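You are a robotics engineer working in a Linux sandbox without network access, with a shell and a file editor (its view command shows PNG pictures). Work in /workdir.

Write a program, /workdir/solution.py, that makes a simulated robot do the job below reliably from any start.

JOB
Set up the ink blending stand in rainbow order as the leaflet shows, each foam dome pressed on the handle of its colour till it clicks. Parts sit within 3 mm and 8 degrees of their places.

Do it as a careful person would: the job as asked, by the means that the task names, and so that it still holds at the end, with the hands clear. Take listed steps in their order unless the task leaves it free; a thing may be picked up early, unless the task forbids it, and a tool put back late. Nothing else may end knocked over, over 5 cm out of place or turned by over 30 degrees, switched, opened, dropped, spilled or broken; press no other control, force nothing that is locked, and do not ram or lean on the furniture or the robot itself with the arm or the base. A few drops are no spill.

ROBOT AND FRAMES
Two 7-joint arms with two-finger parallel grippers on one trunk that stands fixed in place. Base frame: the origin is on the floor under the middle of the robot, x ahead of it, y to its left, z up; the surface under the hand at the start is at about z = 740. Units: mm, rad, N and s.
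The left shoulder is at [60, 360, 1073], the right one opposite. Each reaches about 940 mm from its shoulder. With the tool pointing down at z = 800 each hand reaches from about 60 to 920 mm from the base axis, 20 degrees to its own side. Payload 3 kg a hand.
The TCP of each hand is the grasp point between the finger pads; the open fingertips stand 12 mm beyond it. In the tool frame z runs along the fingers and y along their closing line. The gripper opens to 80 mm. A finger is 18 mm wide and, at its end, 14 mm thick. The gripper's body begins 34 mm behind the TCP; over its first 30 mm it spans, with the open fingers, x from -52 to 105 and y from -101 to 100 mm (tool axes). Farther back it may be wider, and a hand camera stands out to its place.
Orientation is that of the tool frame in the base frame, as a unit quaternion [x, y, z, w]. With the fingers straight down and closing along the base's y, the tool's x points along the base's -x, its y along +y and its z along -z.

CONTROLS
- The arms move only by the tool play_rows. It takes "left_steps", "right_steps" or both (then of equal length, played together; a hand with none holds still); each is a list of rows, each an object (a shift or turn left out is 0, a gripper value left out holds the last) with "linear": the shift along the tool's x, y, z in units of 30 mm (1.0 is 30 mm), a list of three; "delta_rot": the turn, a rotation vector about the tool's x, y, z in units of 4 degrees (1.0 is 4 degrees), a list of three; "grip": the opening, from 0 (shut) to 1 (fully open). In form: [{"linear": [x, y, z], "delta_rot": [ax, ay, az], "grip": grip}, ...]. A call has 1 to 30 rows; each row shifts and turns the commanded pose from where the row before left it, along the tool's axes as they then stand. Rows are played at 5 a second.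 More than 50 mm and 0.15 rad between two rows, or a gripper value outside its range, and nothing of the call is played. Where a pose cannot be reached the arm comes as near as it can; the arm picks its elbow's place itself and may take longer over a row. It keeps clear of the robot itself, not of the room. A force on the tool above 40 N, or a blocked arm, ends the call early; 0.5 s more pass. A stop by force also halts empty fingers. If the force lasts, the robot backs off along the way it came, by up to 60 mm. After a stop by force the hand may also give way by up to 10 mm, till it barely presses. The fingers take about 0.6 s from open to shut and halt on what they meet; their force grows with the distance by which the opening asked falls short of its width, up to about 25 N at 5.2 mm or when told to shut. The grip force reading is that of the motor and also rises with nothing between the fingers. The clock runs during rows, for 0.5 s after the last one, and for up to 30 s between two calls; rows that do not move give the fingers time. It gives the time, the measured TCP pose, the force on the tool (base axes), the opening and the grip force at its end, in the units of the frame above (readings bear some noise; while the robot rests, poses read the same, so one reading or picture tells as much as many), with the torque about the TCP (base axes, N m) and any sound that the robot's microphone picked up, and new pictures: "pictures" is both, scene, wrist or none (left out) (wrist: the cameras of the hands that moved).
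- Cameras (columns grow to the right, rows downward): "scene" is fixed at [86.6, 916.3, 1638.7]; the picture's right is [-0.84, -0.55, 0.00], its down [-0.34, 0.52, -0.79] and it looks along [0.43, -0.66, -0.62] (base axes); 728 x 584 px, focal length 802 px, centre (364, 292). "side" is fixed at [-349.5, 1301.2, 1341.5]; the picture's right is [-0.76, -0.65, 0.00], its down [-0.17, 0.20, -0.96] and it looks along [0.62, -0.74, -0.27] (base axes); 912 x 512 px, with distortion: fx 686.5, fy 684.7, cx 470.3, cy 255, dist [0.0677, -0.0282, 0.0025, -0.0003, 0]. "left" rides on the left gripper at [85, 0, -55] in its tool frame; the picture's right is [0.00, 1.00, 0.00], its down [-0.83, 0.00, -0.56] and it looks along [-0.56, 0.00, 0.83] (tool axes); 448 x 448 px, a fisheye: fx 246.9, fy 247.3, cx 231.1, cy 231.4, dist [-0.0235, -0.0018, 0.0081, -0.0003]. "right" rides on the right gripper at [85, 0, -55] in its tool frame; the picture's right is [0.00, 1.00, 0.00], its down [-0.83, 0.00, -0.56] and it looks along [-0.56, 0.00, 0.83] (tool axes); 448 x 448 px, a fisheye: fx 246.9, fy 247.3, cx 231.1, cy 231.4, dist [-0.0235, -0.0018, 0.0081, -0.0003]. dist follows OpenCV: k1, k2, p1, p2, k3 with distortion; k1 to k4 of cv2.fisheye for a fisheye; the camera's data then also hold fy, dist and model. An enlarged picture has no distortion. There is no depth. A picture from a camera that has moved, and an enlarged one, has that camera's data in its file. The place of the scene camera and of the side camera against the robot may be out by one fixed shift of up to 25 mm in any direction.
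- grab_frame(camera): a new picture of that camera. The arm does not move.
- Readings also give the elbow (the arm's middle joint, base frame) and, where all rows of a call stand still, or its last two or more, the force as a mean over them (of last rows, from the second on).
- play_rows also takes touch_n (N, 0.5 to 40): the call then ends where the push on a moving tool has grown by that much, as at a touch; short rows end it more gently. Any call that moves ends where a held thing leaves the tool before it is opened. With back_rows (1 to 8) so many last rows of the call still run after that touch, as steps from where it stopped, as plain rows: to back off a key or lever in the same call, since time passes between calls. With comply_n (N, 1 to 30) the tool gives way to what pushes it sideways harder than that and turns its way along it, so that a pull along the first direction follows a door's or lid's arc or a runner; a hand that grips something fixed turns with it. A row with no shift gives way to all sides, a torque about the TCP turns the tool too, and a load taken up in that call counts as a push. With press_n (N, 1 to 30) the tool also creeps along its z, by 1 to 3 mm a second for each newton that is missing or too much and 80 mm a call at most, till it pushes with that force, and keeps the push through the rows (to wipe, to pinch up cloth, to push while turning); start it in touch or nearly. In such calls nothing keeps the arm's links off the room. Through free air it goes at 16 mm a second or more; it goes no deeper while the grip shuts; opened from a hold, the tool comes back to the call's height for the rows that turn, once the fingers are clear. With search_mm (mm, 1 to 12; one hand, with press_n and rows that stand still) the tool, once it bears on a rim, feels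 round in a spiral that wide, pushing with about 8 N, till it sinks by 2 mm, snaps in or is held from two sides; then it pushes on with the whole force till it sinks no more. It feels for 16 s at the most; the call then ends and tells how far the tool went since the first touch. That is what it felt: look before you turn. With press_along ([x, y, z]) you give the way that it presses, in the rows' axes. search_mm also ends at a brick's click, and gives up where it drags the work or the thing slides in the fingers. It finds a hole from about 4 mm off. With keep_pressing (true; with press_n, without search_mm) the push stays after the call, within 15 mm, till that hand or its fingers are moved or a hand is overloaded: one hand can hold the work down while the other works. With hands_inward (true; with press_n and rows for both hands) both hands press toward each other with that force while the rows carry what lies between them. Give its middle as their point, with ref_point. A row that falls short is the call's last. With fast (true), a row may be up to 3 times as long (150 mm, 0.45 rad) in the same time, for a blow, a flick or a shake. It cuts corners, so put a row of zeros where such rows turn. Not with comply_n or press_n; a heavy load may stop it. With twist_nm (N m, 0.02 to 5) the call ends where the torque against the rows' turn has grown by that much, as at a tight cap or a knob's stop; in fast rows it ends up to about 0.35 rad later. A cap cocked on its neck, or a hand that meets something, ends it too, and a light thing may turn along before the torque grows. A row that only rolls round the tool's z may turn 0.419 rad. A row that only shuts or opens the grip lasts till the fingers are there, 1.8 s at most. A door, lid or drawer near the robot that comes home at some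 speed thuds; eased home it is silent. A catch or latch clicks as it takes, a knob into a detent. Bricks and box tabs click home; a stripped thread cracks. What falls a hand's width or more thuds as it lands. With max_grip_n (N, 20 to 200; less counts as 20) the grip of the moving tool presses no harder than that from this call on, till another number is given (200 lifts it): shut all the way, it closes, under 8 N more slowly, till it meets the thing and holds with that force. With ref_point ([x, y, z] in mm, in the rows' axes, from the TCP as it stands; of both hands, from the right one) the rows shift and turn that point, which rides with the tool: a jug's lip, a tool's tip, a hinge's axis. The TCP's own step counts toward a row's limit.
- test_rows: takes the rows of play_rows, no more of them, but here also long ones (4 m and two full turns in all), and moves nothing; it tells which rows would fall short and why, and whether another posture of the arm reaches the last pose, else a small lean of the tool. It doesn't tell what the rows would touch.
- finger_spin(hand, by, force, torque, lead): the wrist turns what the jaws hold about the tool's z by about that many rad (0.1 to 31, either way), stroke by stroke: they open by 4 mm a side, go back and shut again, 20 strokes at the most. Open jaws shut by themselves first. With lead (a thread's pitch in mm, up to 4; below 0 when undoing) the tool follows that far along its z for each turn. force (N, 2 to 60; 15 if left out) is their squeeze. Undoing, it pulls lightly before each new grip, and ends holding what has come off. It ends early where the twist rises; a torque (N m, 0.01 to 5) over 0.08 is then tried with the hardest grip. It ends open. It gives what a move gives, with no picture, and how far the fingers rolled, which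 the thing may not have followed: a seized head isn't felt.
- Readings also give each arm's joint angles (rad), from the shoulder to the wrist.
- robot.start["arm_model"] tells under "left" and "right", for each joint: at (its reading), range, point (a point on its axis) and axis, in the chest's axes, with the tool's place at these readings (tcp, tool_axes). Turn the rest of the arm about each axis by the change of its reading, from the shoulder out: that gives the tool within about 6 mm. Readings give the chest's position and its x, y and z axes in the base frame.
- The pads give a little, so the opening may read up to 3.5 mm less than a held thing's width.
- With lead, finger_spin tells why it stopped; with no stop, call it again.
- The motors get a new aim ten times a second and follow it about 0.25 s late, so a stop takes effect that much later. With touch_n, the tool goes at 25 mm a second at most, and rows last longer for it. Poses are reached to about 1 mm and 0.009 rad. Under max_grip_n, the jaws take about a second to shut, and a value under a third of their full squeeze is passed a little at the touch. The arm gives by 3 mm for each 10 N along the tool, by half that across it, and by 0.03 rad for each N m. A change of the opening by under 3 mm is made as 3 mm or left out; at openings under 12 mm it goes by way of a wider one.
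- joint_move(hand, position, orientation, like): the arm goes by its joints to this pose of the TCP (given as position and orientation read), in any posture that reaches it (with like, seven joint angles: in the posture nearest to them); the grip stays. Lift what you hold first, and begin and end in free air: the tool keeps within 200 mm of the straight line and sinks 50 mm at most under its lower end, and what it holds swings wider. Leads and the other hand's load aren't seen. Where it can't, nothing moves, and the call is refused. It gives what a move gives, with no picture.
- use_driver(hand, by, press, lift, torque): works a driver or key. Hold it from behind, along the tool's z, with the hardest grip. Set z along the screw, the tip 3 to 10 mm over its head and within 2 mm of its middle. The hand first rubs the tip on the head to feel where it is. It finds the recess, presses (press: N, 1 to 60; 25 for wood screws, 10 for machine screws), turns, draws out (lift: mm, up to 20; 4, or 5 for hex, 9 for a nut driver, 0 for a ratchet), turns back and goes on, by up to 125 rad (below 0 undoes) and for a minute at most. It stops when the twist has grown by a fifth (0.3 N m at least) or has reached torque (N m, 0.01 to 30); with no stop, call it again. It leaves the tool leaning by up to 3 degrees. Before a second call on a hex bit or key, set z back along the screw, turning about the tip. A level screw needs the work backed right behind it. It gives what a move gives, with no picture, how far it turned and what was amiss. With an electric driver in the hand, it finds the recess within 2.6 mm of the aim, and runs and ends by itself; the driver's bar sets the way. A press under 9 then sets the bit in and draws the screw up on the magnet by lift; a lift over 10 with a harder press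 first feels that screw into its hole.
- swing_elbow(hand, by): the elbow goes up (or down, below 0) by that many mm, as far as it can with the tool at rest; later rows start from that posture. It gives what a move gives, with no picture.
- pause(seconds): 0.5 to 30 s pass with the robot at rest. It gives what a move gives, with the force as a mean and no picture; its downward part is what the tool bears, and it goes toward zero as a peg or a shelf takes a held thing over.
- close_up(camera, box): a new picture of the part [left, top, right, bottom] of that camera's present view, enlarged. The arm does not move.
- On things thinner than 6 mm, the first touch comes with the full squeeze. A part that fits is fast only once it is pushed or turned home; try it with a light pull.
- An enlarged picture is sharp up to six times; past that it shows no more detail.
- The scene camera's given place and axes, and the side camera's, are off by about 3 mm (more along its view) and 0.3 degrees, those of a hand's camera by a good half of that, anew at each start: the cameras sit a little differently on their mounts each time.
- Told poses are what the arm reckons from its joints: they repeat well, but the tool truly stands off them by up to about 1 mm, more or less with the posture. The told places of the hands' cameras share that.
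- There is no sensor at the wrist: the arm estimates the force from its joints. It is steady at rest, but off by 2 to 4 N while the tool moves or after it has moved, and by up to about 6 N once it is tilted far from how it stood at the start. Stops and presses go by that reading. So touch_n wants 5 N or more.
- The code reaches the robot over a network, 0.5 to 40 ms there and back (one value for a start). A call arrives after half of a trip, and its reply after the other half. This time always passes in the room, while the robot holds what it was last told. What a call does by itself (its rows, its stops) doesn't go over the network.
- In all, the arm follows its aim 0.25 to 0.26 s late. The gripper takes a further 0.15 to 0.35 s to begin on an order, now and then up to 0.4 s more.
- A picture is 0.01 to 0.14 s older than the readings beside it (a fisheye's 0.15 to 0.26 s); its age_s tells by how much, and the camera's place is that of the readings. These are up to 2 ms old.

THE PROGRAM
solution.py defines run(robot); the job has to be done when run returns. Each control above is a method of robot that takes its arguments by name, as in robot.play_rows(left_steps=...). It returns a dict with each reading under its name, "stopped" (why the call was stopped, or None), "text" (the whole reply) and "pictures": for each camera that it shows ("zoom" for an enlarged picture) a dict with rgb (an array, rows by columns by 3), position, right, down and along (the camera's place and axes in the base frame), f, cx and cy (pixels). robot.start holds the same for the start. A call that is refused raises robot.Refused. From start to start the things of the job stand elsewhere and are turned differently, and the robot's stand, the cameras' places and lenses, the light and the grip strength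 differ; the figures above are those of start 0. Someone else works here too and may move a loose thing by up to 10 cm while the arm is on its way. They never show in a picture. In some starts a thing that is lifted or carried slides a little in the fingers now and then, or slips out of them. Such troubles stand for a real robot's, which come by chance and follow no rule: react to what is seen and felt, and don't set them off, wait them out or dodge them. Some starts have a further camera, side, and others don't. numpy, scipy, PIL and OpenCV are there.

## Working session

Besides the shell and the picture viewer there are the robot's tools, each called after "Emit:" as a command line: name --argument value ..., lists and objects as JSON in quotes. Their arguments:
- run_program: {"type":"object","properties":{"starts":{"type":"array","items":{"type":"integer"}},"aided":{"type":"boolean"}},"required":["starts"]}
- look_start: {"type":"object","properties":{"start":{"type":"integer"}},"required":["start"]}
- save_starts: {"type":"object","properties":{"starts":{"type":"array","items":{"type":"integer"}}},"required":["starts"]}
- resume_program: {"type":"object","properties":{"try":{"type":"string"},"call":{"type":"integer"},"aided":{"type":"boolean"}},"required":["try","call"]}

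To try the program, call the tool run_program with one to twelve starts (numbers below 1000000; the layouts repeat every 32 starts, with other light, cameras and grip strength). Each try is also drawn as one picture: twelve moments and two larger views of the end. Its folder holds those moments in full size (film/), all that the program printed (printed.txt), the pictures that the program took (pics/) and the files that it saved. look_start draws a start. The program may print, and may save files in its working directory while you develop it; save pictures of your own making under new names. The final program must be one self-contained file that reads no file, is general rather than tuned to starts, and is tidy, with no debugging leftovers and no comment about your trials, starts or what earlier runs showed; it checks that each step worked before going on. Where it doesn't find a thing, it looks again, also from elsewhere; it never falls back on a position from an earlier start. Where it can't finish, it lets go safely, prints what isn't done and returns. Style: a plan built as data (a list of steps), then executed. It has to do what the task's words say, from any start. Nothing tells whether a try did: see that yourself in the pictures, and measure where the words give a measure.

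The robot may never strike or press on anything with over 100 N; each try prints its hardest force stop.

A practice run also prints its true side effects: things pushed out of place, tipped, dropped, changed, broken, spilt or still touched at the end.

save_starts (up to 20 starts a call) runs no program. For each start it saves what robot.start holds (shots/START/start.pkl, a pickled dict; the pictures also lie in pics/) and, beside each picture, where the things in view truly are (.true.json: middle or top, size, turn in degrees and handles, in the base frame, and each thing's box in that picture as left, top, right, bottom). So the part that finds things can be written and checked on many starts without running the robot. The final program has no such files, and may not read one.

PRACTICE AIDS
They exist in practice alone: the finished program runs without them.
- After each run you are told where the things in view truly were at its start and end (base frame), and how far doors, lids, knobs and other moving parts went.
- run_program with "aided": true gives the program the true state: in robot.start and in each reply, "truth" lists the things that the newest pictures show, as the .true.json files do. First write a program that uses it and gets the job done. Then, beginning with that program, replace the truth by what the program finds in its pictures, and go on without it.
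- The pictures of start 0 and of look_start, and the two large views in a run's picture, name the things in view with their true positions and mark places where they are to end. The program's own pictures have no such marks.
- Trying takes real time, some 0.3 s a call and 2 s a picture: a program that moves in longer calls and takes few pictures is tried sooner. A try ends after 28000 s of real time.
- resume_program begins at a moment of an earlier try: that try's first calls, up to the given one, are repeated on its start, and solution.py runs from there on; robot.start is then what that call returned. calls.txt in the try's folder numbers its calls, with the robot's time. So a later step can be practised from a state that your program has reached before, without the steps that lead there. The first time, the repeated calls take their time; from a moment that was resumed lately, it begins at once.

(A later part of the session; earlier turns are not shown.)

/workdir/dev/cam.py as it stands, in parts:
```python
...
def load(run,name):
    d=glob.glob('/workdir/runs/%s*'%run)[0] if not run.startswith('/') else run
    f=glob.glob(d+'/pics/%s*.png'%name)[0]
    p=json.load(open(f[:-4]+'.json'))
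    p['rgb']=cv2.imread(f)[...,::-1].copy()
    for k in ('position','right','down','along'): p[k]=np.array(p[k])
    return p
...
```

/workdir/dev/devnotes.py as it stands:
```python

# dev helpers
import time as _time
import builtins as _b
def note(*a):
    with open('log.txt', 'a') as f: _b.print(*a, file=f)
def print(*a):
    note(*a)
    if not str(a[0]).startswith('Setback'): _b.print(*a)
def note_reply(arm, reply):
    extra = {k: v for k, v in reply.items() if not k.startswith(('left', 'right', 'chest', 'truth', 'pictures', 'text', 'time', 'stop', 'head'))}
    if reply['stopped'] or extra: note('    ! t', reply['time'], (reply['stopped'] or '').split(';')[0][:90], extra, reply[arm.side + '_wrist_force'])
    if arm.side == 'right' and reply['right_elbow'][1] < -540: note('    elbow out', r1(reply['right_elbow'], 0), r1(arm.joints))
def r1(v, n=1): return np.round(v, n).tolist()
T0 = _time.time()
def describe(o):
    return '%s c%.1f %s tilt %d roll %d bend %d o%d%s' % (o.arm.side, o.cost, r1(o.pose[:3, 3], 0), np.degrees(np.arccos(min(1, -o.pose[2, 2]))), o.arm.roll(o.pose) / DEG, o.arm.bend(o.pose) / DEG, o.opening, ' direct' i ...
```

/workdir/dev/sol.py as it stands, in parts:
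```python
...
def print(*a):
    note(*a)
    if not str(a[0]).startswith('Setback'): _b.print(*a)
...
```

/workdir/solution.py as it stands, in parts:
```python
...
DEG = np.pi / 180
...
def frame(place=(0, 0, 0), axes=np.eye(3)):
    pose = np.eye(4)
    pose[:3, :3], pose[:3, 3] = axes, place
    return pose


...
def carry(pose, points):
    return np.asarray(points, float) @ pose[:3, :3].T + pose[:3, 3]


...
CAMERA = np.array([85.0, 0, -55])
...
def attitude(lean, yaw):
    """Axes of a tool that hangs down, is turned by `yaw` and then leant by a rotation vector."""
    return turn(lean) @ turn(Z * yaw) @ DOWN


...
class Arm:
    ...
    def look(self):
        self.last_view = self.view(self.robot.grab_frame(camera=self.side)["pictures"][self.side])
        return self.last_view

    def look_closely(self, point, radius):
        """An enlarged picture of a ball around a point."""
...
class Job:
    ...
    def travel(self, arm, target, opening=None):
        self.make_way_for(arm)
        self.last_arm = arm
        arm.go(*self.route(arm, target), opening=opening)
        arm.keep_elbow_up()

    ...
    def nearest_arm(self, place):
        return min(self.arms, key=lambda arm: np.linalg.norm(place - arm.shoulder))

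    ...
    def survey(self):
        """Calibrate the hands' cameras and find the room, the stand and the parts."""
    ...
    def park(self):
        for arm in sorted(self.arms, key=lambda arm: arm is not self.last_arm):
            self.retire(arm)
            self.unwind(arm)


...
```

```bash
cd /workdir && cat src/50_grasps.py && sed -n 276,338p src/60_job.py
```

```text
# ---------------------------------------------------------------- choosing grasps and places

@dataclass(frozen=True)
class Grip:
    """How one kind of part is taken; heights count from the part's base, and angles are in degrees."""
    bands: tuple        # (height, width) of the places for the pads; all but the first serve on a lying part only
    play: float         # how far the middle of the pads may be off a band
    squeeze: float      # the opening asked for while the part is held
    turns: int          # the number of ways round in which it may be held
    skews: tuple        # (about its axis, across it): how the jaws may be askew when nothing else will do
    seat_tips: float    # height of the fingertips when it is taken to its seat
    seat_pitch: int     # how far the tool may then be pitched against the part
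    seat_drop: float    # how far above its seat the fingers may be held up
    rim: float          # how far above its seat it first meets it
    caught: float       # how far above its seat it is so well in that it may be let go

    @property
    def width(self):
        return self.bands[0][1]

    @property
    def empty(self):
        """The opening under which there is nothing between the fingers."""
        return max(self.squeeze + 0.7, 10)


GRIPS = {
    "ink": Grip(((12, 36),), 15, 0, 4, tuple(product((0, -10, 10, -20, 20, -32, 32, 45), (0, -8, 8, -15, 15))),
                15, 20, 7.5, 8, 5.5),
    "handle": Grip(((56.3, 31.6), (20, 19.8), (11, 19.8)), 7, 0, 36, tuple(product([0], (0, -11, 11, -22, 22))),
                   48, 20, 4, 20, 12),
    "dome": Grip(((10, 31.7),), 6, 22, 24, ((0, 0), (0, -10), (0, 10)), 2.5, 20, 4, 8, 5),
}
GAP = 6.0
HAND_BOXES = (((-22, -102, -100), (22, 102, -34)), ((-53, -13, -83), (-29, 13, -44)), ((20, -14, -100), (112, 14, -68)),
              ((73, -14, -68), (96, 14, -47)), ((-46, -90, -150), (46, 90, -108)), ((-50, -50, -270), (50, 50, -150)))
FINGER_BOXES = (((-9, 0, -6), (9, 14, 12)), ((-10, 5, -14), (10, 20, -6)), ((-11, 8, -34), (11, 26, -14)))
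HAND = np.concatenate([box_skin(*box, 12) for box in HAND_BOXES])
FINGER_SKIN = np.concatenate([box_skin(*box, 5) for box in FINGER_BOXES])
FOREARM = 65 * unit(box_skin((-1, -1, -1), (1, 1, 0), 0.4))


@dataclass
class Option:
    """A pose for one arm's tool, to take a part or to put it somewhere."""
    cost: float
    arm: Arm
    pose: np.ndarray
    opening: float = 0.0
    direct: bool = False


def spins(kind):
    count = GRIPS[kind].turns
    return np.array([frame(axes=turn(Z * 2 * np.pi * k / count)) for k in range(count)])


def carry_all(poses, points):
    return points @ poses[:, :3, :3].swapaxes(1, 2) + poses[:, None, :3, 3]


def finger_points(opening):
    return np.vstack([(FINGER_SKIN + Y * opening / 2) * [1, side, 1] for side in (1, -1)])


def is_upset(hold):
    """Whether a part is held so far off its axis that this hand cannot stand it up."""
    return bool(hold[2, 2] > -0.48)


def room_between(hold, other, shut):
    """The least gap between two hands with these holds on one part, as either of them comes or goes."""
    gaps, opened = [], finger_points(shut + 2 * GAP)[::3]
    hand = np.vstack([HAND[HAND[:, 2] > -110][::2], opened])
    skin = np.vstack([finger_points(shut)[::2], hand, opened - Z * 12, opened - Z * 26])
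    for still, moving in ((hold, other), (other, hold)):
        points = carry(np.linalg.inv(still) @ moving, skin)
        folded = np.where(Y, np.abs(points) - shut / 2, points)
        gaps += [-box_depth(points, *box).max() for box in HAND_BOXES]
        gaps += [-box_depth(folded, *box).max() for box in FINGER_BOXES]
    return min(gaps)


def meetings(arms, holds, place):
    """Costs and pairs of tool poses with which both arms have their holds on a part at a place."""
    level = turn(swing(unit(holds[1][:3, 2] - holds[0][:3, 2]), Y * arms[0].sign))
    poses = np.array([frame(place, turn(Y * angle * DEG) @ level) @ frame(-holds[0][:3, 3]) @ holds
                      for angle in range(0, 360, 15)])
    return [(sum((arm.roll(pose) - arm.sign * 70 * DEG) ** 2 + 8 * pose[2, 2] for arm, pose in zip(arms, pair)), pair)
            for pair in poses]


def rate(arm, poses, relief, opening, most_lift, part=None):
    """Lift tool poses clear of the relief; returns the costs and poses of those that will do.

    `part` is the relief of a part that the fingers have to pass on their way down.
    """
    poses = poses[(np.linalg.norm(arm.wrist(poses) - arm.shoulder, axis=1) < 722) & (poses[:, 2, 2] < -0.46)]
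    poses = poses[(abs(arm.roll(poses)) < 160 * DEG) & (arm.bend(poses) > -25 * DEG)]
    fingers = finger_points(opening)
    poses = poses[relief.overlap(carry_all(poses, fingers[::3]), 1.5) < most_lift]
    wrist = arm.wrist(poses)
    forearm = [(wrist + unit(arm.shoulder - wrist) * along)[:, None] + FOREARM for along in (0, 80, 160)]
    points = np.concatenate([carry_all(poses, np.vstack([HAND, fingers])), *forearm], 1)
    tight, fair, ample = (np.maximum(relief.overlap(points, margin) + 1.5, 0) for margin in (1.5, 4.5, 9))
    lift = np.where(fair <= most_lift, fair, tight)
    stretch = np.linalg.norm(wrist + np.outer(lift, Z) - arm.shoulder, axis=1)
    good = (lift <= most_lift) & (stretch < 718)
    if part is not None:
        good &= part.overlap(points, 1.5) <= lift
    poses[:, 2, 3] += lift
    sight = carry_all(poses, np.linspace(0.25, 0.9, 12)[:, None] * CAMERA) + Z * np.linspace(0, 25, 12)[:, None]
    lean = np.arccos(np.clip(-poses[:, 2, 2], -1, 1))
    costs = (1.2 * lean + 5 * np.maximum(lean - 40 * DEG, 0) + 0.25 * lift + 4.0 * (fair > lift) + (ample > lift + 1)
             + 1.5 * (relief.overlap(sight, 4.5) > 0) + np.maximum(stretch - 695, 0) ** 2 / 120
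             + 4 * np.maximum(abs(arm.roll(poses)) - 130 * DEG, 0) + 4 * np.maximum(10 * DEG - arm.bend(poses), 0))
    return costs[good], poses[good]


def effort(arm, poses):
    """A small cost for turning the hand away from how it stands."""
    turning = np.abs(arm.roll(poses) - arm.roll(arm.pose)) + np.linalg.norm(poses[:, :3, 2] - arm.pose[:3, 2], axis=1)
    return 0.1 * turning + 0.8 * np.minimum(turning / (12 * DEG), 1)


class Planner:
    """Finds ways to take one part and to put it in its seat or, failing that, on a free spot.

    A hold is the tool's pose in the frame of the part.
    """

    def __init__(self, world, arms, part, lumps=()):
        self.world, self.arms, self.part, self.grip = world, arms, part, GRIPS[part.kind]
        self.relief = Relief(world.solids(but=part) + list(lumps))

    def places(self, arm, hold, targets, drop):
        """Costs and tool poses for putting the part, held this way, on the targets."""
        poses = (np.reshape(targets, (-1, 1, 4, 4)) @ spins(self.part.kind) @ hold).reshape(-1, 4, 4)
        return rate(arm, poses, self.relief, self.grip.width + 8, drop)

    def seatings(self, arm, hold):
        return self.places(arm, hold, [self.world.seat(self.part)], self.grip.seat_drop)

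    def standings(self, arm, hold):
        return self.places(arm, hold, self.spots, 4 if self.part.kind == "handle" else 18)

    def layings(self, arm, hold):
        """Costs and poses of a tool that hangs straight down and lays the part, any way up, on a free spot."""
        height = max(carry(np.linalg.inv(hold), self.part.shape.skin)[:, 2].max(), 14)
        poses = [frame(spot[:3, 3] + Z * height, turn(Z * yaw * DEG) @ DOWN)
                 for spot, yaw in product(self.spots, range(0, 360, 30))]
        return rate(arm, np.reshape(poses, (-1, 4, 4)), self.relief, min(arm.width + 8, 80), 5)

    def takeovers(self, hold):
        """Costs and holds with which the other hand can take the part out of this hold."""
        square = 0 if self.part.kind == "ink" else np.arctan2(hold[1, 1], hold[0, 1])
        upright = next(own for own, _, _, cost in self.seating_holds() if cost == 0)
        holds = np.array([frame(axes=turn(Z * square) @ quarter) @ upright for quarter in quarter_turns()])
        room = np.array([room_between(hold, other, self.grip.width) for other in holds])
        return 8 / room[room > 2], holds[room > 2]

    def seat_is_free(self):
        """Whether the part can be brought into its seat at all."""
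        taken = self.world.loose_near(self.world.seat(self.part)[:3, 3], 34, self.part)
        return not taken and any(len(self.seatings(arm, hold)[0])
                                 for (hold, *_), arm in product(self.seating_holds(), self.arms))

    @cached_property
    def spots(self):
        """Poses on bare table from which the part is easier to take on."""
        places = AREA[::6, ::6].reshape(-1, 3)
        bare = cv2.erode(self.world.bare.astype(np.uint8), np.ones((19, 19)))[::6, ::6].ravel() > 0
        places = places[bare & (places[:, 0] > 345) & (places[:, 1] < 430)]
        room = sum(self.relief.overlap(places[:, None], margin) < 1 for margin in (30, 48, 66, 90))
        seat = self.world.seat(self.part)
        last = min(self.arms, key=lambda arm: np.linalg.norm(seat[:3, 3] - arm.shoulder))
        far = np.linalg.norm((places - last.shoulder)[:, :2], axis=1) > 740
        cost = np.linalg.norm(places - seat[:3, 3], axis=1) / 250 - room + 99 * (far | (room < 1))
        spots = []
        while len(spots) < 4 and cost.min() < 50:
            spots.append(frame(places[cost.argmin()], seat[:3, :3]))
            cost = cost + 1.5 * (np.linalg.norm(places - spots[-1][:3, 3], axis=1) < 120) + 99 * (cost == cost.min())
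        return spots

    def seating_holds(self):
        """Holds as (hold, opening, most lift, cost)."""
        grip = self.grip
        for pitch in np.arange(-grip.seat_pitch, grip.seat_pitch + 1, 10) * DEG:
            height = grip.seat_tips + 12 * np.cos(pitch) + 9 * abs(np.sin(pitch))
            yield frame(Z * height, turn(Y * pitch) @ DOWN), grip.width + 2 * GAP, 1.5, 4.5 * abs(pitch)

    def moving_holds(self, skews, step=6, shares=(0, 0.4, 0.8)):
        """Holds that serve to move the part on, if not to seat it; keeping back from the band gains reach."""
        grip, tilt = self.grip, tilt_of(self.part.pose) / DEG
        pitches = [p for p in range(-180, 180, step) if abs(abs(p) - tilt) <= 60]
        for (height, width), (skew, roll), pitch, share in product(
                grip.bands if 45 < tilt < 135 else grip.bands[:1], skews, pitches, shares):
            axes = Rotation.from_euler("ZXY", (skew, roll, pitch), degrees=True).as_matrix() @ DOWN
            askew, play = np.hypot(skew, roll), grip.play - width / 2 * abs(axes[2, 1] * axes[2, 2])
            yield (frame(Z * height, axes) @ frame(-Z * (3 + share * play)), width + 2 * GAP + 0.45 * min(askew, 35),
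                   max((1 - share) * play, 1.5), 0.2 * share * play + 0.1 * abs(skew) + 0.2 * abs(roll))

    def tight_holds(self):
        """Moving holds in finer steps, for a part that can be got at through a narrow gap only."""
        (first, low), (last, high) = np.min(self.grip.skews, 0), np.max(self.grip.skews, 0)
        skews = product(range(first, last + 1, 3), np.linspace(low, high, 7))
        return self.moving_holds(skews, 3, (0.6, 0.9))

    def endwise_holds(self):
        """Holds on the two ends of a lying handle, with which the tool can lean out far across it."""
        if self.part.kind == "handle" and 45 * DEG < tilt_of(self.part.pose) < 135 * DEG:
            for *angles, back in product((-90, 90), range(-30, 31, 6), range(-54, 55, 6), (3, 7)):
                axes = Rotation.from_euler("XZY", angles, degrees=True).as_matrix()
                yield (frame(self.part.shape.middle, axes) @ frame(-Z * back), 80, 9 - back,
                       0.1 * abs(angles[1]) + 0.2 * back)

    def grasps(self, direct=True):
        """Options for taking the part, the best first; with `direct` false, none that lead to its seat."""
        grip, own, options = self.grip, Relief(self.part.lumps()), []
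        ways = [(0, self.seating_holds())] * direct
        ways += [(5, self.moving_holds(grip.skews[:1])), (7, self.moving_holds(grip.skews[1:])),
                 (9, self.endwise_holds()), (15, self.tight_holds())]
        arms = [arm for arm in self.arms if np.linalg.norm(self.part.middle - arm.shoulder) < 990]
        turned = self.part.pose @ spins(self.part.kind)
        for base, holds in ways:
            if min((option.cost for option in options), default=np.inf) < base + 2.5:
                continue
            for (hold, opening, most_lift, extra), arm in product(holds, arms):
                costs, poses = rate(arm, turned @ hold, self.relief, opening, most_lift, own)
                if len(costs):
                    onward = (self.seatings(arm, hold) if base == 0 else
                              self.takeovers(hold) if is_upset(hold) else self.standings(arm, hold))
                    costs += base + extra + effort(arm, poses) + onward[0].min(initial=10 if base else np.inf)
                    for miss in self.part.misses:
                        costs += 3.0 * (np.linalg.norm(poses[:, :3, :3] - miss[:3, :3], axis=(1, 2)) < 0.5)
                    options += [Option(cost, arm, pose, opening, direct and (base == 0 or is_upset(hold)))
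                                for cost, pose in zip(costs, poses) if cost < np.inf]
        return sorted(options, key=lambda option: option.cost)

    def follow(self, option, moved):
        """The same grasp on the part after its pose was corrected by `moved`, or None if it is blocked now."""
        pose = shifted(option.pose, carry(moved, option.pose[:3, 3]) - option.pose[:3, 3])
        _, poses = rate(option.arm, pose[None], self.relief, option.opening, 3.0, Relief(self.part.lumps()))
        if len(poses):
            return replace(option, pose=poses[0])
        return option if apart(pose, option.pose) < 2 else None


    def choose_grasp(self, part, direct):
        option = self.first_in_reach(self.planner(part).grasps(direct))
        if option is None:
            raise NoWay(f"there is no way to take the {part}")
        note("    grasp", describe(option))  # dev
        return option

    def approach(self, part, direct):
        """Bring the open hand just over the part, looking at it from high up and from near.

        Returns the grasp, or None if the part turns out to sit in its seat.
        """
        try:
            option, height = self.choose_grasp(part, direct), HIGH
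        except NoWay:
            arm = self.nearest_arm(part.middle)
            if self.face(arm, part.middle, 0) and self.observe(arm, part) and part.done:
                return None
            option, height = self.choose_grasp(part, direct), HIGH
        for _ in range(8):
            arm, aimed, before = option.arm, option.pose, part.pose
            self.travel(arm, shifted(aimed, Z * height), option.opening)
            if height == HIGH:
                self.check_around(arm.look(), part.middle, part)
            seen = self.observe(arm, part)
            if part.done:
                return None
            if height == LOW:
                steady = seen and alike(before, part.pose, 6, 10)
                grasp = steady and self.planner(part).follow(option, part.pose @ np.linalg.inv(before))
                if grasp:
                    return grasp
                arm.go(shifted(arm.pose, Z * (HIGH - LOW)))
            option = self.choose_grasp(part, direct)
            height = LOW if seen and option.arm is arm and alike(option.pose, aimed, 30, 29) else HIGH
        part.misses.append(option.pose)
        raise Setback(f"the {part} cannot be made out well")

    def pick(self, part, grasp):
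        """Take the part that the open hand stands over, and lift it."""
        arm = grasp.arm
        part.misses.append(grasp.pose)
        part.studied = False
        arm.settle(shifted(grasp.pose, Z * (LOW - 6)))
        if arm.feel(grasp.pose) > 2.5:
            raise Setback(f"the fingers met something on their way to the {part}")
        arm.grip(GRIPS[part.kind].squeeze)
        note("    shut", arm.width, self.readings[arm.side + "_grasp_force"], "at", r1(arm.pose[:3, 3] - grasp.pose[:3, 3]))  # dev
        if arm.width < GRIPS[part.kind].empty:
            arm.grip(grasp.opening)
            raise Setback(f"the fingers missed the {part}")
        self.load = Load(arm, part, np.linalg.inv(part.pose) @ arm.pose, part.pose)
        part.pose, part.clicked = None, False
        arm.go(*[shifted(arm.pose, Z * up) for up in (5, 12, 22, 40)])
        self.check_hold()
        part.misses.pop()

    def choose_place(self, ways, arm, part, hold):
        """The best pose for the tool out of those that a method of the planner gives, or None."""
        costs, poses = ways(self.planner(part), arm, hold)
        costs = costs + effort(arm, poses)
        option = self.first_in_reach([Option(costs[k], arm, poses[k]) for k in np.argsort(costs)])
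```

```bash
cd /workdir && python3 -c "
import json
for s in (0,1,2,3):
    d=json.load(open(f'shots/{s}/pics/000_scene.true.json'))
    print(type(d), len(d))
    for t in (d if isinstance(d,list) else d.get('things',d)):
        if 'ink' in json.dumps(t) or 'stand' in json.dumps(t): print('  ',json.dumps(t)[:400])
"; ls runs | head -30; ls runs/001* runs/002* | head -30
```

```text
<class 'dict'> 2
   {"name": "blending stand", "centre": [571.0, -97.0, 754.0], "size": [330.0, 130.0, 28.0], "yaw": 179.0, "tilt": 0, "foot_top_z": [740.0, 768.0], "box": [358, 241, 559, 356]}
   {"name": "blending ink", "centre": [870.0, -477.0, 752.0], "size": [36.0, 36.0, 24.0], "yaw": -58.0, "tilt": 0, "foot_top_z": [740.0, 764.0], "box": [409, 152, 426, 168]}
   {"name": "blending ink", "centre": [615.0, -428.0, 761.0], "size": [36.0, 36.0, 24.0], "yaw": -30.0, "tilt": 0, "foot_top_z": [749.0, 773.0], "box": [507, 189, 526, 211]}
   {"name": "blending ink", "centre": [536.0, -543.0, 752.0], "size": [36.0, 36.0, 24.0], "yaw": -32.0, "tilt": 0, "foot_top_z": [740.0, 764.0], "box": [558, 179, 583, 200]}
   {"name": "blending ink", "centre": [696.0, -473.0, 761.0], "size": [36.0, 36.0, 24.0], "yaw": 165.0, "tilt": 0, "foot_top_z": [749.0, 773.0], "box": [475, 172, 480, 185]}
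   {"name": "blending ink", "centre": [541.0, -213.0, 752.0], "size": [36.0, 36.0, 24.0], "yaw": -135.0, "tilt": 0, "foot_top_z": [740.0, 764.0], "box": [487, 256, 513, 279]}
   {"name": "blending ink", "centre": [714.0, -342.0, 761.0], "size": [36.0, 36.0, 24.0], "yaw": 18.0, "tilt": 0, "foot_top_z": [749.0, 773.0], "box": [440, 194, 461, 215]}
<class 'dict'> 2
   {"name": "blending stand", "centre": [604.0, -223.0, 754.0], "size": [330.0, 130.0, 28.0], "yaw": 176.0, "tilt": 0, "foot_top_z": [740.0, 768.0], "box": [290, 195, 463, 263]}
   {"name": "blending ink", "centre": [775.0, -527.0, 761.0], "size": [36.0, 36.0, 24.0], "yaw": 58.0, "tilt": 0, "foot_top_z": [749.0, 773.0], "box": [270, 113, 293, 135]}
   {"name": "blending ink", "centre": [633.0, -550.0, 761.0], "size": [36.0, 36.0, 24.0], "yaw": 36.0, "tilt": 0, "foot_top_z": [749.0, 773.0], "box": [334, 100, 349, 123]}
   {"name": "blending ink", "centre": [754.0, -736.0, 752.0], "size": [36.0, 36.0, 24.0], "yaw": 178.0, "tilt": 0, "foot_top_z": [740.0, 764.0], "box": [279, 55, 295, 74]}
   {"name": "blending ink", "centre": [679.0, -427.0, 761.0], "size": [36.0, 36.0, 24.0], "yaw": 20.0, "tilt": 0, "foot_top_z": [749.0, 773.0], "box": [318, 141, 341, 165]}
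   {"name": "blending ink", "centre": [873.0, -700.0, 752.0], "size": [36.0, 36.0, 24.0], "yaw": 129.0, "tilt": 0, "foot_top_z": [740.0, 764.0], "box": [225, 67, 248, 89]}
   {"name": "blending ink", "centre": [686.0, -484.0, 761.0], "size": [36.0, 36.0, 24.0], "yaw": -92.0, "tilt": 0, "foot_top_z": [749.0, 773.0], "box": [315, 124, 333, 145]}
<class 'dict'> 2
   {"name": "blending stand", "centre": [573.0, -84.0, 754.0], "size": [330.0, 130.0, 28.0], "yaw": -10.0, "tilt": 0, "foot_top_z": [740.0, 768.0], "box": [281, 229, 436, 308]}
   {"name": "blending ink", "centre": [702.0, -255.0, 752.0], "size": [36.0, 36.0, 24.0], "yaw": -128.0, "tilt": 0, "foot_top_z": [740.0, 764.0], "box": [289, 181, 319, 211]}
   {"name": "blending ink", "centre": [673.0, -522.0, 761.0], "size": [36.0, 36.0, 24.0], "yaw": -90.0, "tilt": 0, "foot_top_z": [749.0, 773.0], "box": [301, 82, 307, 104]}
   {"name": "blending ink", "centre": [559.0, -559.0, 761.0], "size": [36.0, 36.0, 24.0], "yaw": -136.0, "tilt": 0, "foot_top_z": [749.0, 773.0], "box": [356, 65, 382, 90]}
   {"name": "blending ink", "centre": [688.0, -380.0, 761.0], "size": [36.0, 36.0, 24.0], "yaw": -91.0, "tilt": 0, "foot_top_z": [749.0, 773.0], "box": [297, 130, 319, 154]}
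   {"name": "blending ink", "centre": [726.0, -582.0, 757.0], "size": [36.0, 36.0, 24.0], "yaw": 51.0, "tilt": 14, "foot_top_z": [739.0, 775.0], "box": [270, 70, 296, 85]}
   {"name": "blending ink", "centre": [673.0, -450.0, 761.0], "size": [36.0, 36.0, 24.0], "yaw": -92.0, "tilt": 0, "foot_top_z": [749.0, 773.0], "box": [304, 106, 309, 128]}
<class 'dict'> 2
   {"name": "blending stand", "centre": [625.0, -90.0, 754.0], "size": [330.0, 130.0, 28.0], "yaw": -90.0, "tilt": 0, "foot_top_z": [740.0, 768.0], "box": [349, 221, 507, 352]}
   {"name": "blending ink", "centre": [740.0, -483.0, 761.0], "size": [36.0, 36.0, 24.0], "yaw": -83.0, "tilt": 0, "foot_top_z": [749.0, 773.0], "box": [469, 158, 482, 177]}
   {"name": "blending ink", "centre": [650.0, -458.0, 761.0], "size": [36.0, 36.0, 24.0], "yaw": 101.0, "tilt": 0, "foot_top_z": [749.0, 773.0]}
   {"name": "blending ink", "centre": [867.0, -338.0, 752.0], "size": [36.0, 36.0, 24.0], "yaw": 40.0, "tilt": 0, "foot_top_z": [740.0, 764.0], "box": [386, 173, 404, 192]}
   {"name": "blending ink", "centre": [673.0, -328.0, 761.0], "size": [36.0, 36.0, 24.0], "yaw": -97.0, "tilt": 0, "foot_top_z": [749.0, 773.0], "box": [460, 198, 485, 221]}
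   {"name": "blending ink", "centre": [509.0, -202.0, 752.0], "size": [36.0, 36.0, 24.0], "yaw": -11.0, "tilt": 0, "foot_top_z": [740.0, 764.0], "box": [504, 260, 533, 286]}
   {"name": "blending ink", "centre": [609.0, -388.0, 761.0], "size": [36.0, 36.0, 24.0], "yaw": 35.0, "tilt": 0, "foot_top_z": [749.0, 773.0], "box": [505, 197, 526, 216]}
002_start1
003_start1
004_start6
005_start0
006_start0
007_start0
008_start0
008_start3
009_start0
009_start1
009_start10
009_start11
009_start2
009_start3
009_start4
009_start5
009_start6
009_start7
009_start8
009_start9
010_start12
010_start13
010_start14
010_start15
010_start38
010_start39
011_start0
012_start0
012_start2
012_start3
runs/002_start1:
picsls: cannot access 'runs/001*': No such file or directory
```

View /workdir/start0/pics/000_scene.png

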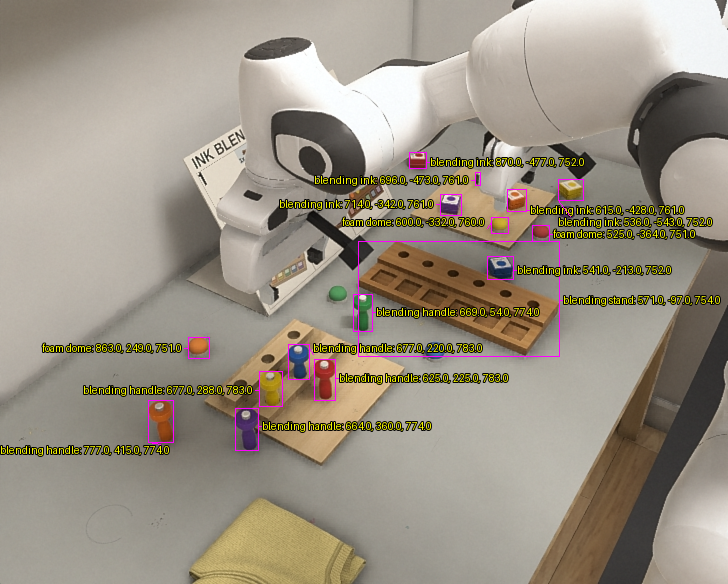

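```bash
cd /workdir && for d in runs/00[2-8]*; do echo $d $(ls $d) $(ls $d/pics 2>/dev/null | wc -l); done; find . -name '*.png' | grep -v film.png | grep -v '^./shots' | head -40; find . -iname '*leaf*'; ls /tmp/*.png 2>/dev/null | head
```

```text
runs/002_start1 pics 1
runs/003_start1 calls.txt film.png printed.txt solution.py 0
runs/004_start6 calls.txt film.png printed.txt solution.py 0
runs/005_start0 calls.txt film.png printed.txt solution.py 0
runs/006_start0 calls.txt film.png printed.txt solution.py 0
runs/007_start0 calls.txt film.png printed.txt solution.py 0
runs/008_start0 calls.txt film.png printed.txt solution.py 0
runs/008_start3 calls.txt film.png printed.txt solution.py 0
./dev/m031z.png
./dev/m031a.png
./dev/m031b.png
./pics/rel.png
./pics/ends.png
./pics/m0.png
./pics/f57.png
./pics/m1.png
./pics/ends_a.png
./pics/z.png
./pics/z2.png
./start0/pics/000_scene.png
./start0/pics/000_left.png
./start0/pics/000_right.png
./start0/pics/000_side.png
./runs/002_start1/pics/000_scene.png
```

```bash
cd /workdir && cat src/40_arm.py && sed -n 80,312p src/30_world.py
```

```text
# ---------------------------------------------------------------- the arms

CRUISE = 915.0
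TALLEST = 95.0      # how far a finished handle stands above the table
SINKING = 18.0      # mm a row on the way down to the things, slow enough for a force stop to be gentle
CAMERA = np.array([85.0, 0, -55])
PLAIN_JOINTS = (0.0, -0.3, 0.0, 2.5, 0.0, 1.0, -0.8)    # elbow up, with the tool down
INWARD_JOINTS = (0.5, 0.3, 0.0, 2.3, 1.8, 1.2, -1.2)    # elbow up, with the tool towards the other hand
STILL = [{"linear": [0, 0, 0]}] * 2


def attitude(lean, yaw):
    """Axes of a tool that hangs down, is turned by `yaw` and then leant by a rotation vector."""
    return turn(lean) @ turn(Z * yaw) @ DOWN


def rows_between(poses):
    steps = [np.linalg.inv(first) @ second for first, second in zip(poses, poses[1:])]
    return [{"linear": (step[:3, 3] / 30).tolist(),
             "delta_rot": (Rotation.from_matrix(step[:3, :3]).as_rotvec() / (4 * DEG)).tolist()} for step in steps]


class Arm:
    """One arm with its gripper and camera; `readings` is shared by both arms."""

    def __init__(self, robot, side, readings):
        self.robot, self.side, self.readings = robot, side, readings
        self.sign = 1 if side == "left" else -1
        self.shoulder = np.array([60, self.sign * 360, 1073])
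        self.rest = frame((400, self.sign * 480, 1030), DOWN)
        self.offset, self.white = np.zeros(3), np.ones(3)
        self.last_view = None
        self.clicked = False

    @property
    def pose(self):
        return frame(self.readings[self.side + "_position"],
                     Rotation.from_quat(self.readings[self.side + "_orientation"]).as_matrix())

    @property
    def width(self):
        return self.readings[self.side + "_width"]

    @property
    def joints(self):
        return list(self.readings[self.side + "_joint angles"])

    @property
    def wound_up(self):
        """Whether the upper arm has twisted far round; while it leans back, a little twist grows on the way out."""
        _, lean, twist = self.joints[:3]
        return abs(twist) > (0.45 if lean < 0 else 1.3)

    @property
    def lowest(self):
        """The height of the hand's lowest point."""
        return carry(self.pose, np.concatenate(HAND_BODY + finger_lumps(self.width)))[:, 2].min()

    def wrist(self, poses):
        """Where the forearm ends for these tool poses."""
        along = poses[..., :3, 2]
        flange = poses[..., :3, 3] - 207 * along
        return flange + 88 * unit(np.cross(np.cross(along, self.shoulder - flange), along))

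    def bend(self, poses):
        """About how far the tool is bent down from the line of the forearm."""
        span = self.wrist(poses) - self.shoulder
        length, outward = np.linalg.norm(span, axis=-1), unit(span * [1, 1, 0])
        at_wrist = np.arccos(np.clip((393 ** 2 + length ** 2 - 327 ** 2) / (2 * 393 * length), -1, 1))
        forearm = at_wrist + 12 * DEG - np.arcsin(span[..., 2] / length)
        return np.arctan2(-poses[..., 2, 2], (poses[..., :3, 2] * outward).sum(-1)) - forearm

    def bearing(self, place):
        return np.arctan2(place[..., 1] - self.shoulder[1], place[..., 0] - self.shoulder[0])

    def roll(self, poses):
        """The turn of the last joint from the middle of its range."""
        x, z = poses[..., :3, 0], poses[..., :3, 2]
        level = x + (z - Z) * (x[..., 2] / (1 - z[..., 2]))[..., None]
        return wrap(np.arctan2(-level[..., 1], -level[..., 0]) - self.bearing(poses[..., :3, 3]) + self.sign * 45 * DEG)

    def yaw(self, pose):
        return self.roll(pose) + self.bearing(pose[:3, 3]) - self.sign * 45 * DEG

    def line(self, start, end, stride=45.0, angle=0.13, count=1):
        """Poses from one pose to another, turning the way that the last joint can go."""
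        leans = [swing(-Z, pose[:3, 2]) for pose in (start, end)]
        yaws = [self.yaw(pose) for pose in (start, end)]
        turning = np.linalg.norm(leans[1] - leans[0]) + abs(yaws[1] - yaws[0])
        count = max(count, int(np.ceil(max(apart(start, end) / stride, turning / angle))))
        return [frame(start[:3, 3] + t * (end[:3, 3] - start[:3, 3]),
                      attitude(leans[0] + t * (leans[1] - leans[0]), yaws[0] + t * (yaws[1] - yaws[0])))
                for t in np.arange(1, count + 1) / count]

    def path(self, waypoints, stride, angle=0.13, sinking=SINKING):
        poses = [self.pose]
        for waypoint in waypoints:
            drop = poses[-1][2, 3] - waypoint[2, 3] if waypoint[2, 3] < CRUISE - 3 else 0
            poses += self.line(poses[-1], waypoint, stride, angle, max(1, int(np.ceil(drop / sinking))))
        return poses

    def can_follow(self, waypoints):
        rows = rows_between(self.path(waypoints, 400, 0.6, 400))
        return "every row is in reach" in self.robot.test_rows(**{self.side + "_steps": rows})

    def play(self, rows, **options):
        """Play any number of rows; returns why they were stopped, if they were."""
        for first in range(0, len(rows), 30):
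            reply = self.robot.play_rows(**{self.side + "_steps": rows[first:first + 30]}, **options)
            self.readings.update(reply)
            self.clicked |= any(sound in str(reply.get("heard")) for sound in ("snap", "click"))
            note_reply(self, reply)  # dev
            if reply["stopped"]:
                return reply["stopped"]
        return None

    def go(self, *waypoints, opening=None, stride=45.0):
        rows = rows_between(self.path(waypoints, stride)) + STILL
        if opening is not None:
            rows[0]["grip"] = opening / 80
        stopped = self.play(rows)
        if stopped or apart(self.pose, waypoints[-1]) > 8:
            note("    stuck", self.side, r1(self.pose[:3, 3]), "for", r1(waypoints[-1][:3, 3]), r1(self.joints))  # dev
            raise Stuck(f"the {self.side} arm did not get there: {stopped or 'out of reach'}")

    def swing_to(self, pose, joints=PLAIN_JOINTS):
        """Go through free air by the joints, into the posture nearest to these; failing that, along a line."""
        before = self.joints  # dev
        try:
            self.readings.update(self.robot.joint_move(
                hand=self.side, position=pose[:3, 3].tolist(), like=list(joints),
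                orientation=Rotation.from_matrix(pose[:3, :3]).as_quat().tolist()))
        except self.robot.Refused:
            note("    joint_move refused", self.side, r1(before), r1(pose[:3, 3], 0))  # dev
            self.go(pose)
            self.keep_elbow_up()
        note("    swung", self.side, r1(before), r1(self.joints), r1(self.pose[:3, 3], 0), "elbow", r1(self.readings[self.side + "_elbow"], 0), "t", self.readings["time"])  # dev
        if apart(self.pose, pose) > 8:
            raise Stuck(f"the {self.side} arm did not get there: {self.readings['stopped']}")

    def keep_elbow_up(self):
        """Raise an elbow that has strayed to the side, where there may be a wall."""
        sideways = unit(np.cross(Z, self.wrist(self.pose) - self.shoulder))
        if abs((self.readings[self.side + "_elbow"] - self.shoulder) @ sideways) > 90:
            before = (r1(self.readings[self.side + "_elbow"], 0), r1(self.joints), self.readings["time"], self.pose)  # dev
            self.readings.update(self.robot.swing_elbow(hand=self.side, by=200))
            note("    elbow", self.side, *before[:2], "->", r1(self.readings[self.side + "_elbow"], 0), r1(self.joints), r1(self.readings["time"] - before[2]), r1(apart(self.pose, before[3])), self.readings["stopped"])  # dev

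    def settle(self, target):
        """Go to a pose and take out what is left over sideways."""
        for _ in range(4):
            self.go(target, stride=15)
            if np.linalg.norm((self.pose - target)[:2, 3]) < 0.35:
                return

    def feel(self, target, stride=3.0):
        """Go slowly till the target or a touch; returns how far above the target the hand ended."""
        self.play(rows_between(self.path([target], stride)), touch_n=7)
        return self.pose[2, 3] - target[2, 3]

    def press(self, forces):
        """Press along the tool with one force after the other till it clicks, and back off; tell whether it did."""
        self.clicked = False
        for force in forces:
            if not self.clicked:
                self.play(STILL * 2, press_n=force)
                note("    pressed", force, r1(self.pose[:3, 3]), self.readings[self.side + "_wrist_force"], self.clicked)  # dev
        self.play(rows_between(self.path([shifted(self.pose, Z * 48)], 12)) + STILL)
        return self.clicked

    def grip(self, opening):
        """Open or shut; foam that gives way can end the call early, so it is repeated."""
        for _ in range(3):
            if not self.play([{"grip": opening / 80}]):
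                return

    def view(self, picture):
        return View(picture, self.pose, self.width, self.offset, self.white)

    def look(self):
        self.last_view = self.view(self.robot.grab_frame(camera=self.side)["pictures"][self.side])
        return self.last_view

    def look_closely(self, point, radius):
        """An enlarged picture of a ball around a point."""
        lens = self.last_view
        point = carry(lens.tool @ np.linalg.inv(self.pose), point)
        half = min(lens.focal[0] * np.arctan2(radius, np.linalg.norm(point - lens.eye)), 150)
        middle = np.clip(lens.project(point), half, len(lens.rgb) - half)
        box = [round(float(edge)) for edge in (*(middle - half), *(middle + half))]
        return self.view(self.robot.close_up(camera=self.side, box=box)["pictures"]["zoom"])

        self.leaflet = None
        self.back_wall = self.right_wall = None
        self.bare = None

    def part(self, kind, colour):
        return next(p for p in self.parts if (p.kind, p.colour) == (kind, colour))

    def others(self, part=None):
        return [p for p in self.parts if p is not part and p.pose is not None]

    def seat(self, part):
        """Where a part belongs; a dome belongs on its handle as that stands."""
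        handle = self.part("handle", part.colour)
        if part.kind == "dome" and handle.done:
            return frame(carry(handle.pose, Z * 68.5) - Z * 6.5, self.stand[:3, :3])
        return self.stand @ frame((COLUMNS[RAINBOW.index(part.colour)], *SEATS[part.kind]))

    def clear_view(self, view, point, but=None, lumps=()):
        """The view without what lies before a point: wood, these lumps, and all parts but one."""
        distance = np.linalg.norm(point - view.eye)
        cover = [lump for other in self.others(but) for lump in other.lumps(1.06)
                 if np.linalg.norm(lump.mean(0) - view.eye) < distance and np.linalg.norm(other.middle - point) < 170]
        return view.hiding(cover + list(lumps), self.in_wood)

    def find_room(self, views):
        """Walls, leaflet, boards and the bare stretches of the table."""
        (light, colourful, wood), seen = mosaic(
            views, lambda v: (np.log(v.rgb.mean(-1) + 0.02), v.hsv[..., 1], v.mask("board")), AREA)
        self.bare = (colourful < 0.18) & (light > -0.9) & (seen > 0.3)
        xs, ys = AREA[:, 0, 0], AREA[0, :, 1]
        rise = np.zeros_like(light)
        rise[1:-1] = np.clip(light[2:] - light[:-2], -0.15, 0.15) * (xs[1:-1, None] > 740) * self.bare[2:]
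        self.leaflet = best_rectangle(rise, AREA, (8, LEAFLET_WIDTH), 20, np.arange(-12, 13) * DEG)[1]

        def groove(profile, places, first, last):
            depth = np.minimum(np.roll(profile, 5), np.roll(profile, -5)) - profile
            return places[np.argmax(np.where((places > first) & (places < last), depth, -9))]

        beside = (np.abs(ys - self.leaflet[1, 3]) > 300) & (ys > -700) & (ys < 450)
        self.back_wall = groove(np.median(light[:, beside], 1), xs, self.leaflet[0, 3] + LEAFLET_DEPTH, 1115)
        self.right_wall = groove(np.median(light[(xs > 400) & (xs < 950)], 0), ys, -995, -620)
        self.boards = []
        for _ in range(2):
            score, pose = best_rectangle(wood, AREA, (222, 228), 14, np.arange(-45, 45, 1.5) * DEG)
            if score > 0.25:
                self.boards.append(self.fit_board(pose, nearest_views(views, pose[:3, 3], 4)))
                wood = wood * (np.linalg.norm(AREA - pose[:3, 3], axis=-1) > 160)

    @staticmethod
    def fit_board(pose, views):
        """Kind and pose of a board; one that shows dark holes is a rack with rails."""
        holes = np.array([[x, y, 24] for x, y in product(RAILS, (-68, 0, 68))])
        poses = [pose @ frame(axes=quarter) for quarter in quarter_turns()]
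        places = np.array([carry(p, np.vstack([holes, holes + Y * 24])) for p in poses])
        value = mosaic(views, lambda v: [v.hsv[..., 2]], places)[0][0]
        shade = value[:, :6].mean(1) / np.median(value[:, 6:])
        kind = "rack" if shade.min() < 0.74 else "board"
        return kind, fit(SHAPES[kind], "board", poses[shade.argmin()], views, (8, 5, 3, 2.5), ON_TABLE)[0]

    def find_stand(self, views):
        """Look for the stand anywhere in the views; tell whether it was found."""
        places = AREA + Z * 20
        (wood,), seen = mosaic(views, lambda v: [v.mask("stand")], places)
        evidence = (wood - 0.3) * np.minimum(seen * 5, 1)
        pose = best_rectangle(evidence, places, (332, 132), 16, np.arange(0, 180, 2) * DEG)[1]
        poses = [pose, pose @ frame(axes=turn(Z * np.pi))]
        if self.stand is None:
            rows = np.array([carry(p, [[x, ROW, 28] for x in COLUMNS]) for p in poses])
            pose = poses[mosaic(views, lambda v: [v.rgb.mean(-1)], rows)[0][0].mean(1).argmin()]
        else:
            pose = max(poses, key=lambda p: p[:3, 0] @ self.stand[:3, 0])
        pose = fit(SHAPES["stand"], "stand", pose, views, (10, 6, 4, 3), ON_TABLE)[0]
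        found = self.fit_stand(nearest_views(views, pose[:3, 3], 4) or views, pose)  # dev
        note("    wide stand", r1(self.dbg[0][:3, 3]), "sup", r1(self.dbg[1], 2), "x", r1(self.dbg[2]), found)  # dev
        return found  # dev
        return self.fit_stand(nearest_views(views, pose[:3, 3], 4) or views, pose)

    def fit_stand(self, views, guess):
        """Take the stand's pose from the marks on its top; tell whether they are there.

        Where parts hide all but its long edges, these cannot place it and only confirm the guess.
        """
        marks, guess = SHAPES["marks"], at_height(guess, TABLE)
        near, slid = (fit_marks(marks, start, views) for start in (guess, slide_onto_marks(marks, guess, views, 8)))
        pose, support, (crosswise, _) = slid if slid[2].sum() > 1.2 * near[2].sum() else near
        self.dbg = (pose, support, crosswise)  # dev
        if support < 0.52 or abs(pose[2, 3] - TABLE) > 5:
            return False
        if crosswise < 9 and self.stand is not None:
            return abs(carry(np.linalg.inv(self.stand), pose[:3, 3])[1]) < 4
        self.move_stand(pose)
        return True

    def move_stand(self, pose):
        pose = frame(pose[:3, 3], turn(Z * np.arctan2(pose[1, 0], pose[0, 0])))
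        for part in self.parts:
            if part.done:
                part.pose = pose @ np.linalg.inv(self.stand) @ part.pose
        self.stand = pose

    def without_known(self, views, colours):
        """The views without the known parts of these colours."""
        known = [lump for part in self.others() if part.colour in colours for lump in part.lumps(1.2)]
        return [view.hiding(known) for view in views]

    def find_parts(self, wanted, views):
        """Look for these parts, resting as usual, anywhere in the views; those that are not found get no pose.

        Returns the places where their colours show, the plainest first.
        """
        for part in wanted:
            part.pose, part.studied = None, False
        colours = sorted({part.colour for part in wanted})
        views = self.without_known(views, colours)
        levels = np.array([mosaic(views, lambda v: [v.mask(c) for c in colours], AREA + Z * height)[0]
                           for height in (12, 24, 38, 58)])
        floor, in_front, places = self.floor_height(AREA), ~self.behind_leaflet(AREA), []
        for colour, votes in zip(colours, levels.swapaxes(0, 1)):
            votes = np.max([cv2.GaussianBlur(v, (0, 0), 1.8) - cv2.GaussianBlur(v, (0, 0), 14) for v in votes], 0)
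            finds = []
            for i, j in peaks_of(votes * in_front, 0.17):
                near = floor[max(i - 5, 0):i + 6, max(j - 5, 0):j + 6]
                floors = {near.min(), min(near.max(), BOARD_TOP)}
                places.append(AREA[i, j] + Z * 25)
                chosen = nearest_views(views, places[-1], 4)
                for part in wanted:
                    if part.colour == colour and chosen:
                        extent = np.array([1, 1, 0]) * (28 if part.kind == "handle" else 17.5)
                        rests = resting_poses(part.kind, AREA[i, j], floors)
                        start = search(part.shape, colour, rests, extent, chosen)[0]
                        finds.append((*fit(part.shape, colour, start, chosen, (5, 4, 3, 2), LOOSE), part))
            for pose, support, part in sorted(finds, key=lambda find: -find[1]):
                middle = carry(pose, part.shape.middle)
                taken = any(other.colour == colour and other.shape.depth(carry(np.linalg.inv(other.pose), middle)) > -7
                            for other in self.others())
                if part.pose is None and support > SURE[part.kind] and not taken:
                    part.pose = pose
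        return places

    def find_rings(self, views):
        """The places where a dome seems to lie on its head."""
        evidence = white_rings(self.without_known(views, RAINBOW), AREA + Z * 27) * ~self.behind_leaflet(AREA)
        return [AREA[peak] + Z * 25 for peak in peaks_of(evidence, 0.4)]

    def find_upset(self, part, views, place):
        """Look for a part that may lie any way up near a place, in views from several sides."""
        part.pose, finds = None, [(None, 0.0)]
        views = [self.clear_view(view, place) for view in self.without_known(views, [part.colour])]
        steps = np.arange(-54, 55, 3)
        cells = place * [1, 1, 0] + grid(steps, steps, np.arange(TABLE + 2, TABLE + 100, 3)).reshape(len(steps), -1, 3)
        shares = [sample(view.mask(part.colour) * view.open, view.project(cells)) / len(views) for view in views]
        weight = np.sum(shares, 0) ** 8
        if np.sum(weight) > 10:
            centre = np.average(cells.reshape(-1, 3), 0, weight.ravel())
            finds.append(fit_any_way_up(part.shape, part.colour, all_turns(part.kind), centre, views))
        if part.kind == "dome" and views:
            rests = [frame((*place[:2], TABLE + height), DOWN) for height in range(23, 60, 7)]
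            start = search(SHAPES["underside"], "white", rests, (28, 28, 0), views)[0]
            finds.append(fit(SHAPES["underside"], "white", start, views, (5, 4) + FINE, LOOSE))
        pose, support = max(finds, key=lambda find: find[1])
        self.dbg = finds  # dev
        part.pose, part.studied = (pose, True) if support > 0.55 else (None, False)

    def is_seated(self, part, slack=1.0):
        """Whether a part sits in its seat; a dome that has clicked cannot sit askew, however it looks."""
        error = np.linalg.inv(self.seat(part)) @ part.pose
        yaw = abs(wrap(4 * np.arctan2(error[1, 0], error[0, 0]))) / 4 if part.kind == "ink" else 0
        rise = {"ink": 2.5, "handle": 3.0, "dome": 4.2}[part.kind]
        shares = (np.linalg.norm(error[:2, 3]) / 3, abs(error[2, 3]) / rise, max(tilt_of(error), yaw) / (7 * DEG))
        return max(shares) < (4 if part.clicked else slack)

    def loose_near(self, point, radius, but):
        """The parts that are not in their seats and lie near a point, the nearest first."""
        distances = {part: np.linalg.norm((part.middle - point)[:2]) for part in self.others(but) if not part.done}
        return sorted((part for part in distances if distances[part] < radius), key=distances.get)

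    def behind_leaflet(self, places):
        local = carry(np.linalg.inv(self.leaflet), places)
        return (local[..., 0] > 5) & (np.abs(local[..., 1]) < LEAFLET_WIDTH / 2)

    def floor_height(self, places):
        """Height of the table, a board, a rail or the stand under these places."""
        height = np.full(places.shape[:-1], TABLE)
        for kind, pose in self.boards + [("stand", self.stand)]:
            local = carry(np.linalg.inv(pose), places)[..., :2]
            for lump in SHAPES[kind].lumps:
                over = box_depth(local, lump.min(0)[:2], lump.max(0)[:2]) > 0
                height[over] = np.maximum(height[over], TABLE + lump[:, 2].max())
        return height

    def in_wood(self, points):
        """Which points lie in the stand or in a rail."""
        height = self.floor_height(points)
        return (height > BOARD_TOP + 1) & (points[..., 2] < height + 0.5)

    def things(self, but=None):
        """Convex lumps of the boards, the stand and all parts but one."""
        wood = [carry(at_height(pose, TABLE), lump) for kind, pose in self.boards + [("stand", self.stand)]
                for lump in SHAPES[kind].lumps]
        return wood + [lump for other in self.others(but) for lump in other.lumps()]

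    def solids(self, but=None):
        """Convex lumps of everything on and around the table, save one part."""
        half = LEAFLET_WIDTH / 2 + 2
        leaflet = [carry(self.leaflet, box_skin((x, -half, 0), (240, half, (x + 4) * LEAFLET_SLOPE), 999))
                   for x in range(0, LEAFLET_DEPTH, 3)]
        walls = [box_skin((self.back_wall - 6, -1200, 0), (1300, 900, 2000), 9999),
                 box_skin((0, -1200, 0), (1300, self.right_wall + 6, 2000), 9999)]
        return self.things(but) + leaflet + walls


class Relief:
    """The height of the highest thing over each place of the table."""
    CORNER, CELL, SIZE = np.array([0, -1200]), 1.5, (850, 1400)

    def __init__(self, lumps):
        self.heights = np.full(self.SIZE, TABLE, np.float32)
        self.widened = {}
        for lump in sorted(lumps, key=lambda lump: lump[:, 2].max()):
            outline = cv2.convexHull(self.cells(lump)[:, ::-1].astype(np.int32))
            cv2.fillConvexPoly(self.heights, outline, max(lump[:, 2].max(), TABLE))

    def cells(self, points):
        return np.rint((points[..., :2] - self.CORNER) / self.CELL).astype(int)

    def overlap(self, points, margin):
        """How far each set of points has to rise to clear everything within `margin` to its sides."""
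        if margin not in self.widened:
            disc = cv2.getStructuringElement(cv2.MORPH_ELLIPSE, (2 * round(margin / self.CELL) + 1,) * 2)
            self.widened[margin] = cv2.dilate(self.heights, disc)
        heights = self.widened[margin].take(self.cells(points) @ [self.SIZE[1], 1], mode="clip")
        return (heights - points[..., 2]).max(-1)
```

```bash
cd /workdir && cat build.py && cp old/final_031.py solution.py && cat >> solution.py <<'EOF'


def run(robot):
    from PIL import Image
    job = Job(robot)
    job.survey()
    job.park()
    centre = carry(job.world.leaflet, [75, 0, 130])
    arm = job.nearest_arm(centre)
    axes = attitude(-Y * 24 * DEG, 0)
    eye = centre + np.array([-0.87, 0, 0.5]) * 330
    job.travel(arm, frame(eye - axes @ CAMERA, axes), 80)
    Image.fromarray(np.uint8(arm.look().picture["rgb"])).save("leaf_all.png")
    for k, (dy, du) in enumerate(product((135, 0, -135), (70, -70))):
        point = carry(job.world.leaflet, [75 + du * 0.5, dy, 130 + du * 0.87])
        eye = point + np.array([-0.87, 0, 0.5]) * 300 - Z * 40
        job.travel(arm, frame(eye - axes @ CAMERA, axes), 80)
        arm.look()
        Image.fromarray(np.uint8(arm.look_closely(point, 95).picture["rgb"])).save(f"leaf_{k}.png")
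EOF
```

```text
import glob,sys
src=''.join(open(f).read() for f in sorted(glob.glob('/workdir/src/*.py')))
dev=src+open('/workdir/dev/devnotes.py').read()
open('/workdir/dev/sol.py','w').write(dev)
if 'final' in sys.argv:
    open('/workdir/solution.py','w').write(''.join(l for l in src.splitlines(True) if not l.rstrip().endswith('# dev')).rstrip()+'\n')
elif len(sys.argv)>1: open('/workdir/solution.py','w').write(dev+''.join(open(a).read() for a in sys.argv[1:] if a!='dev'))
```

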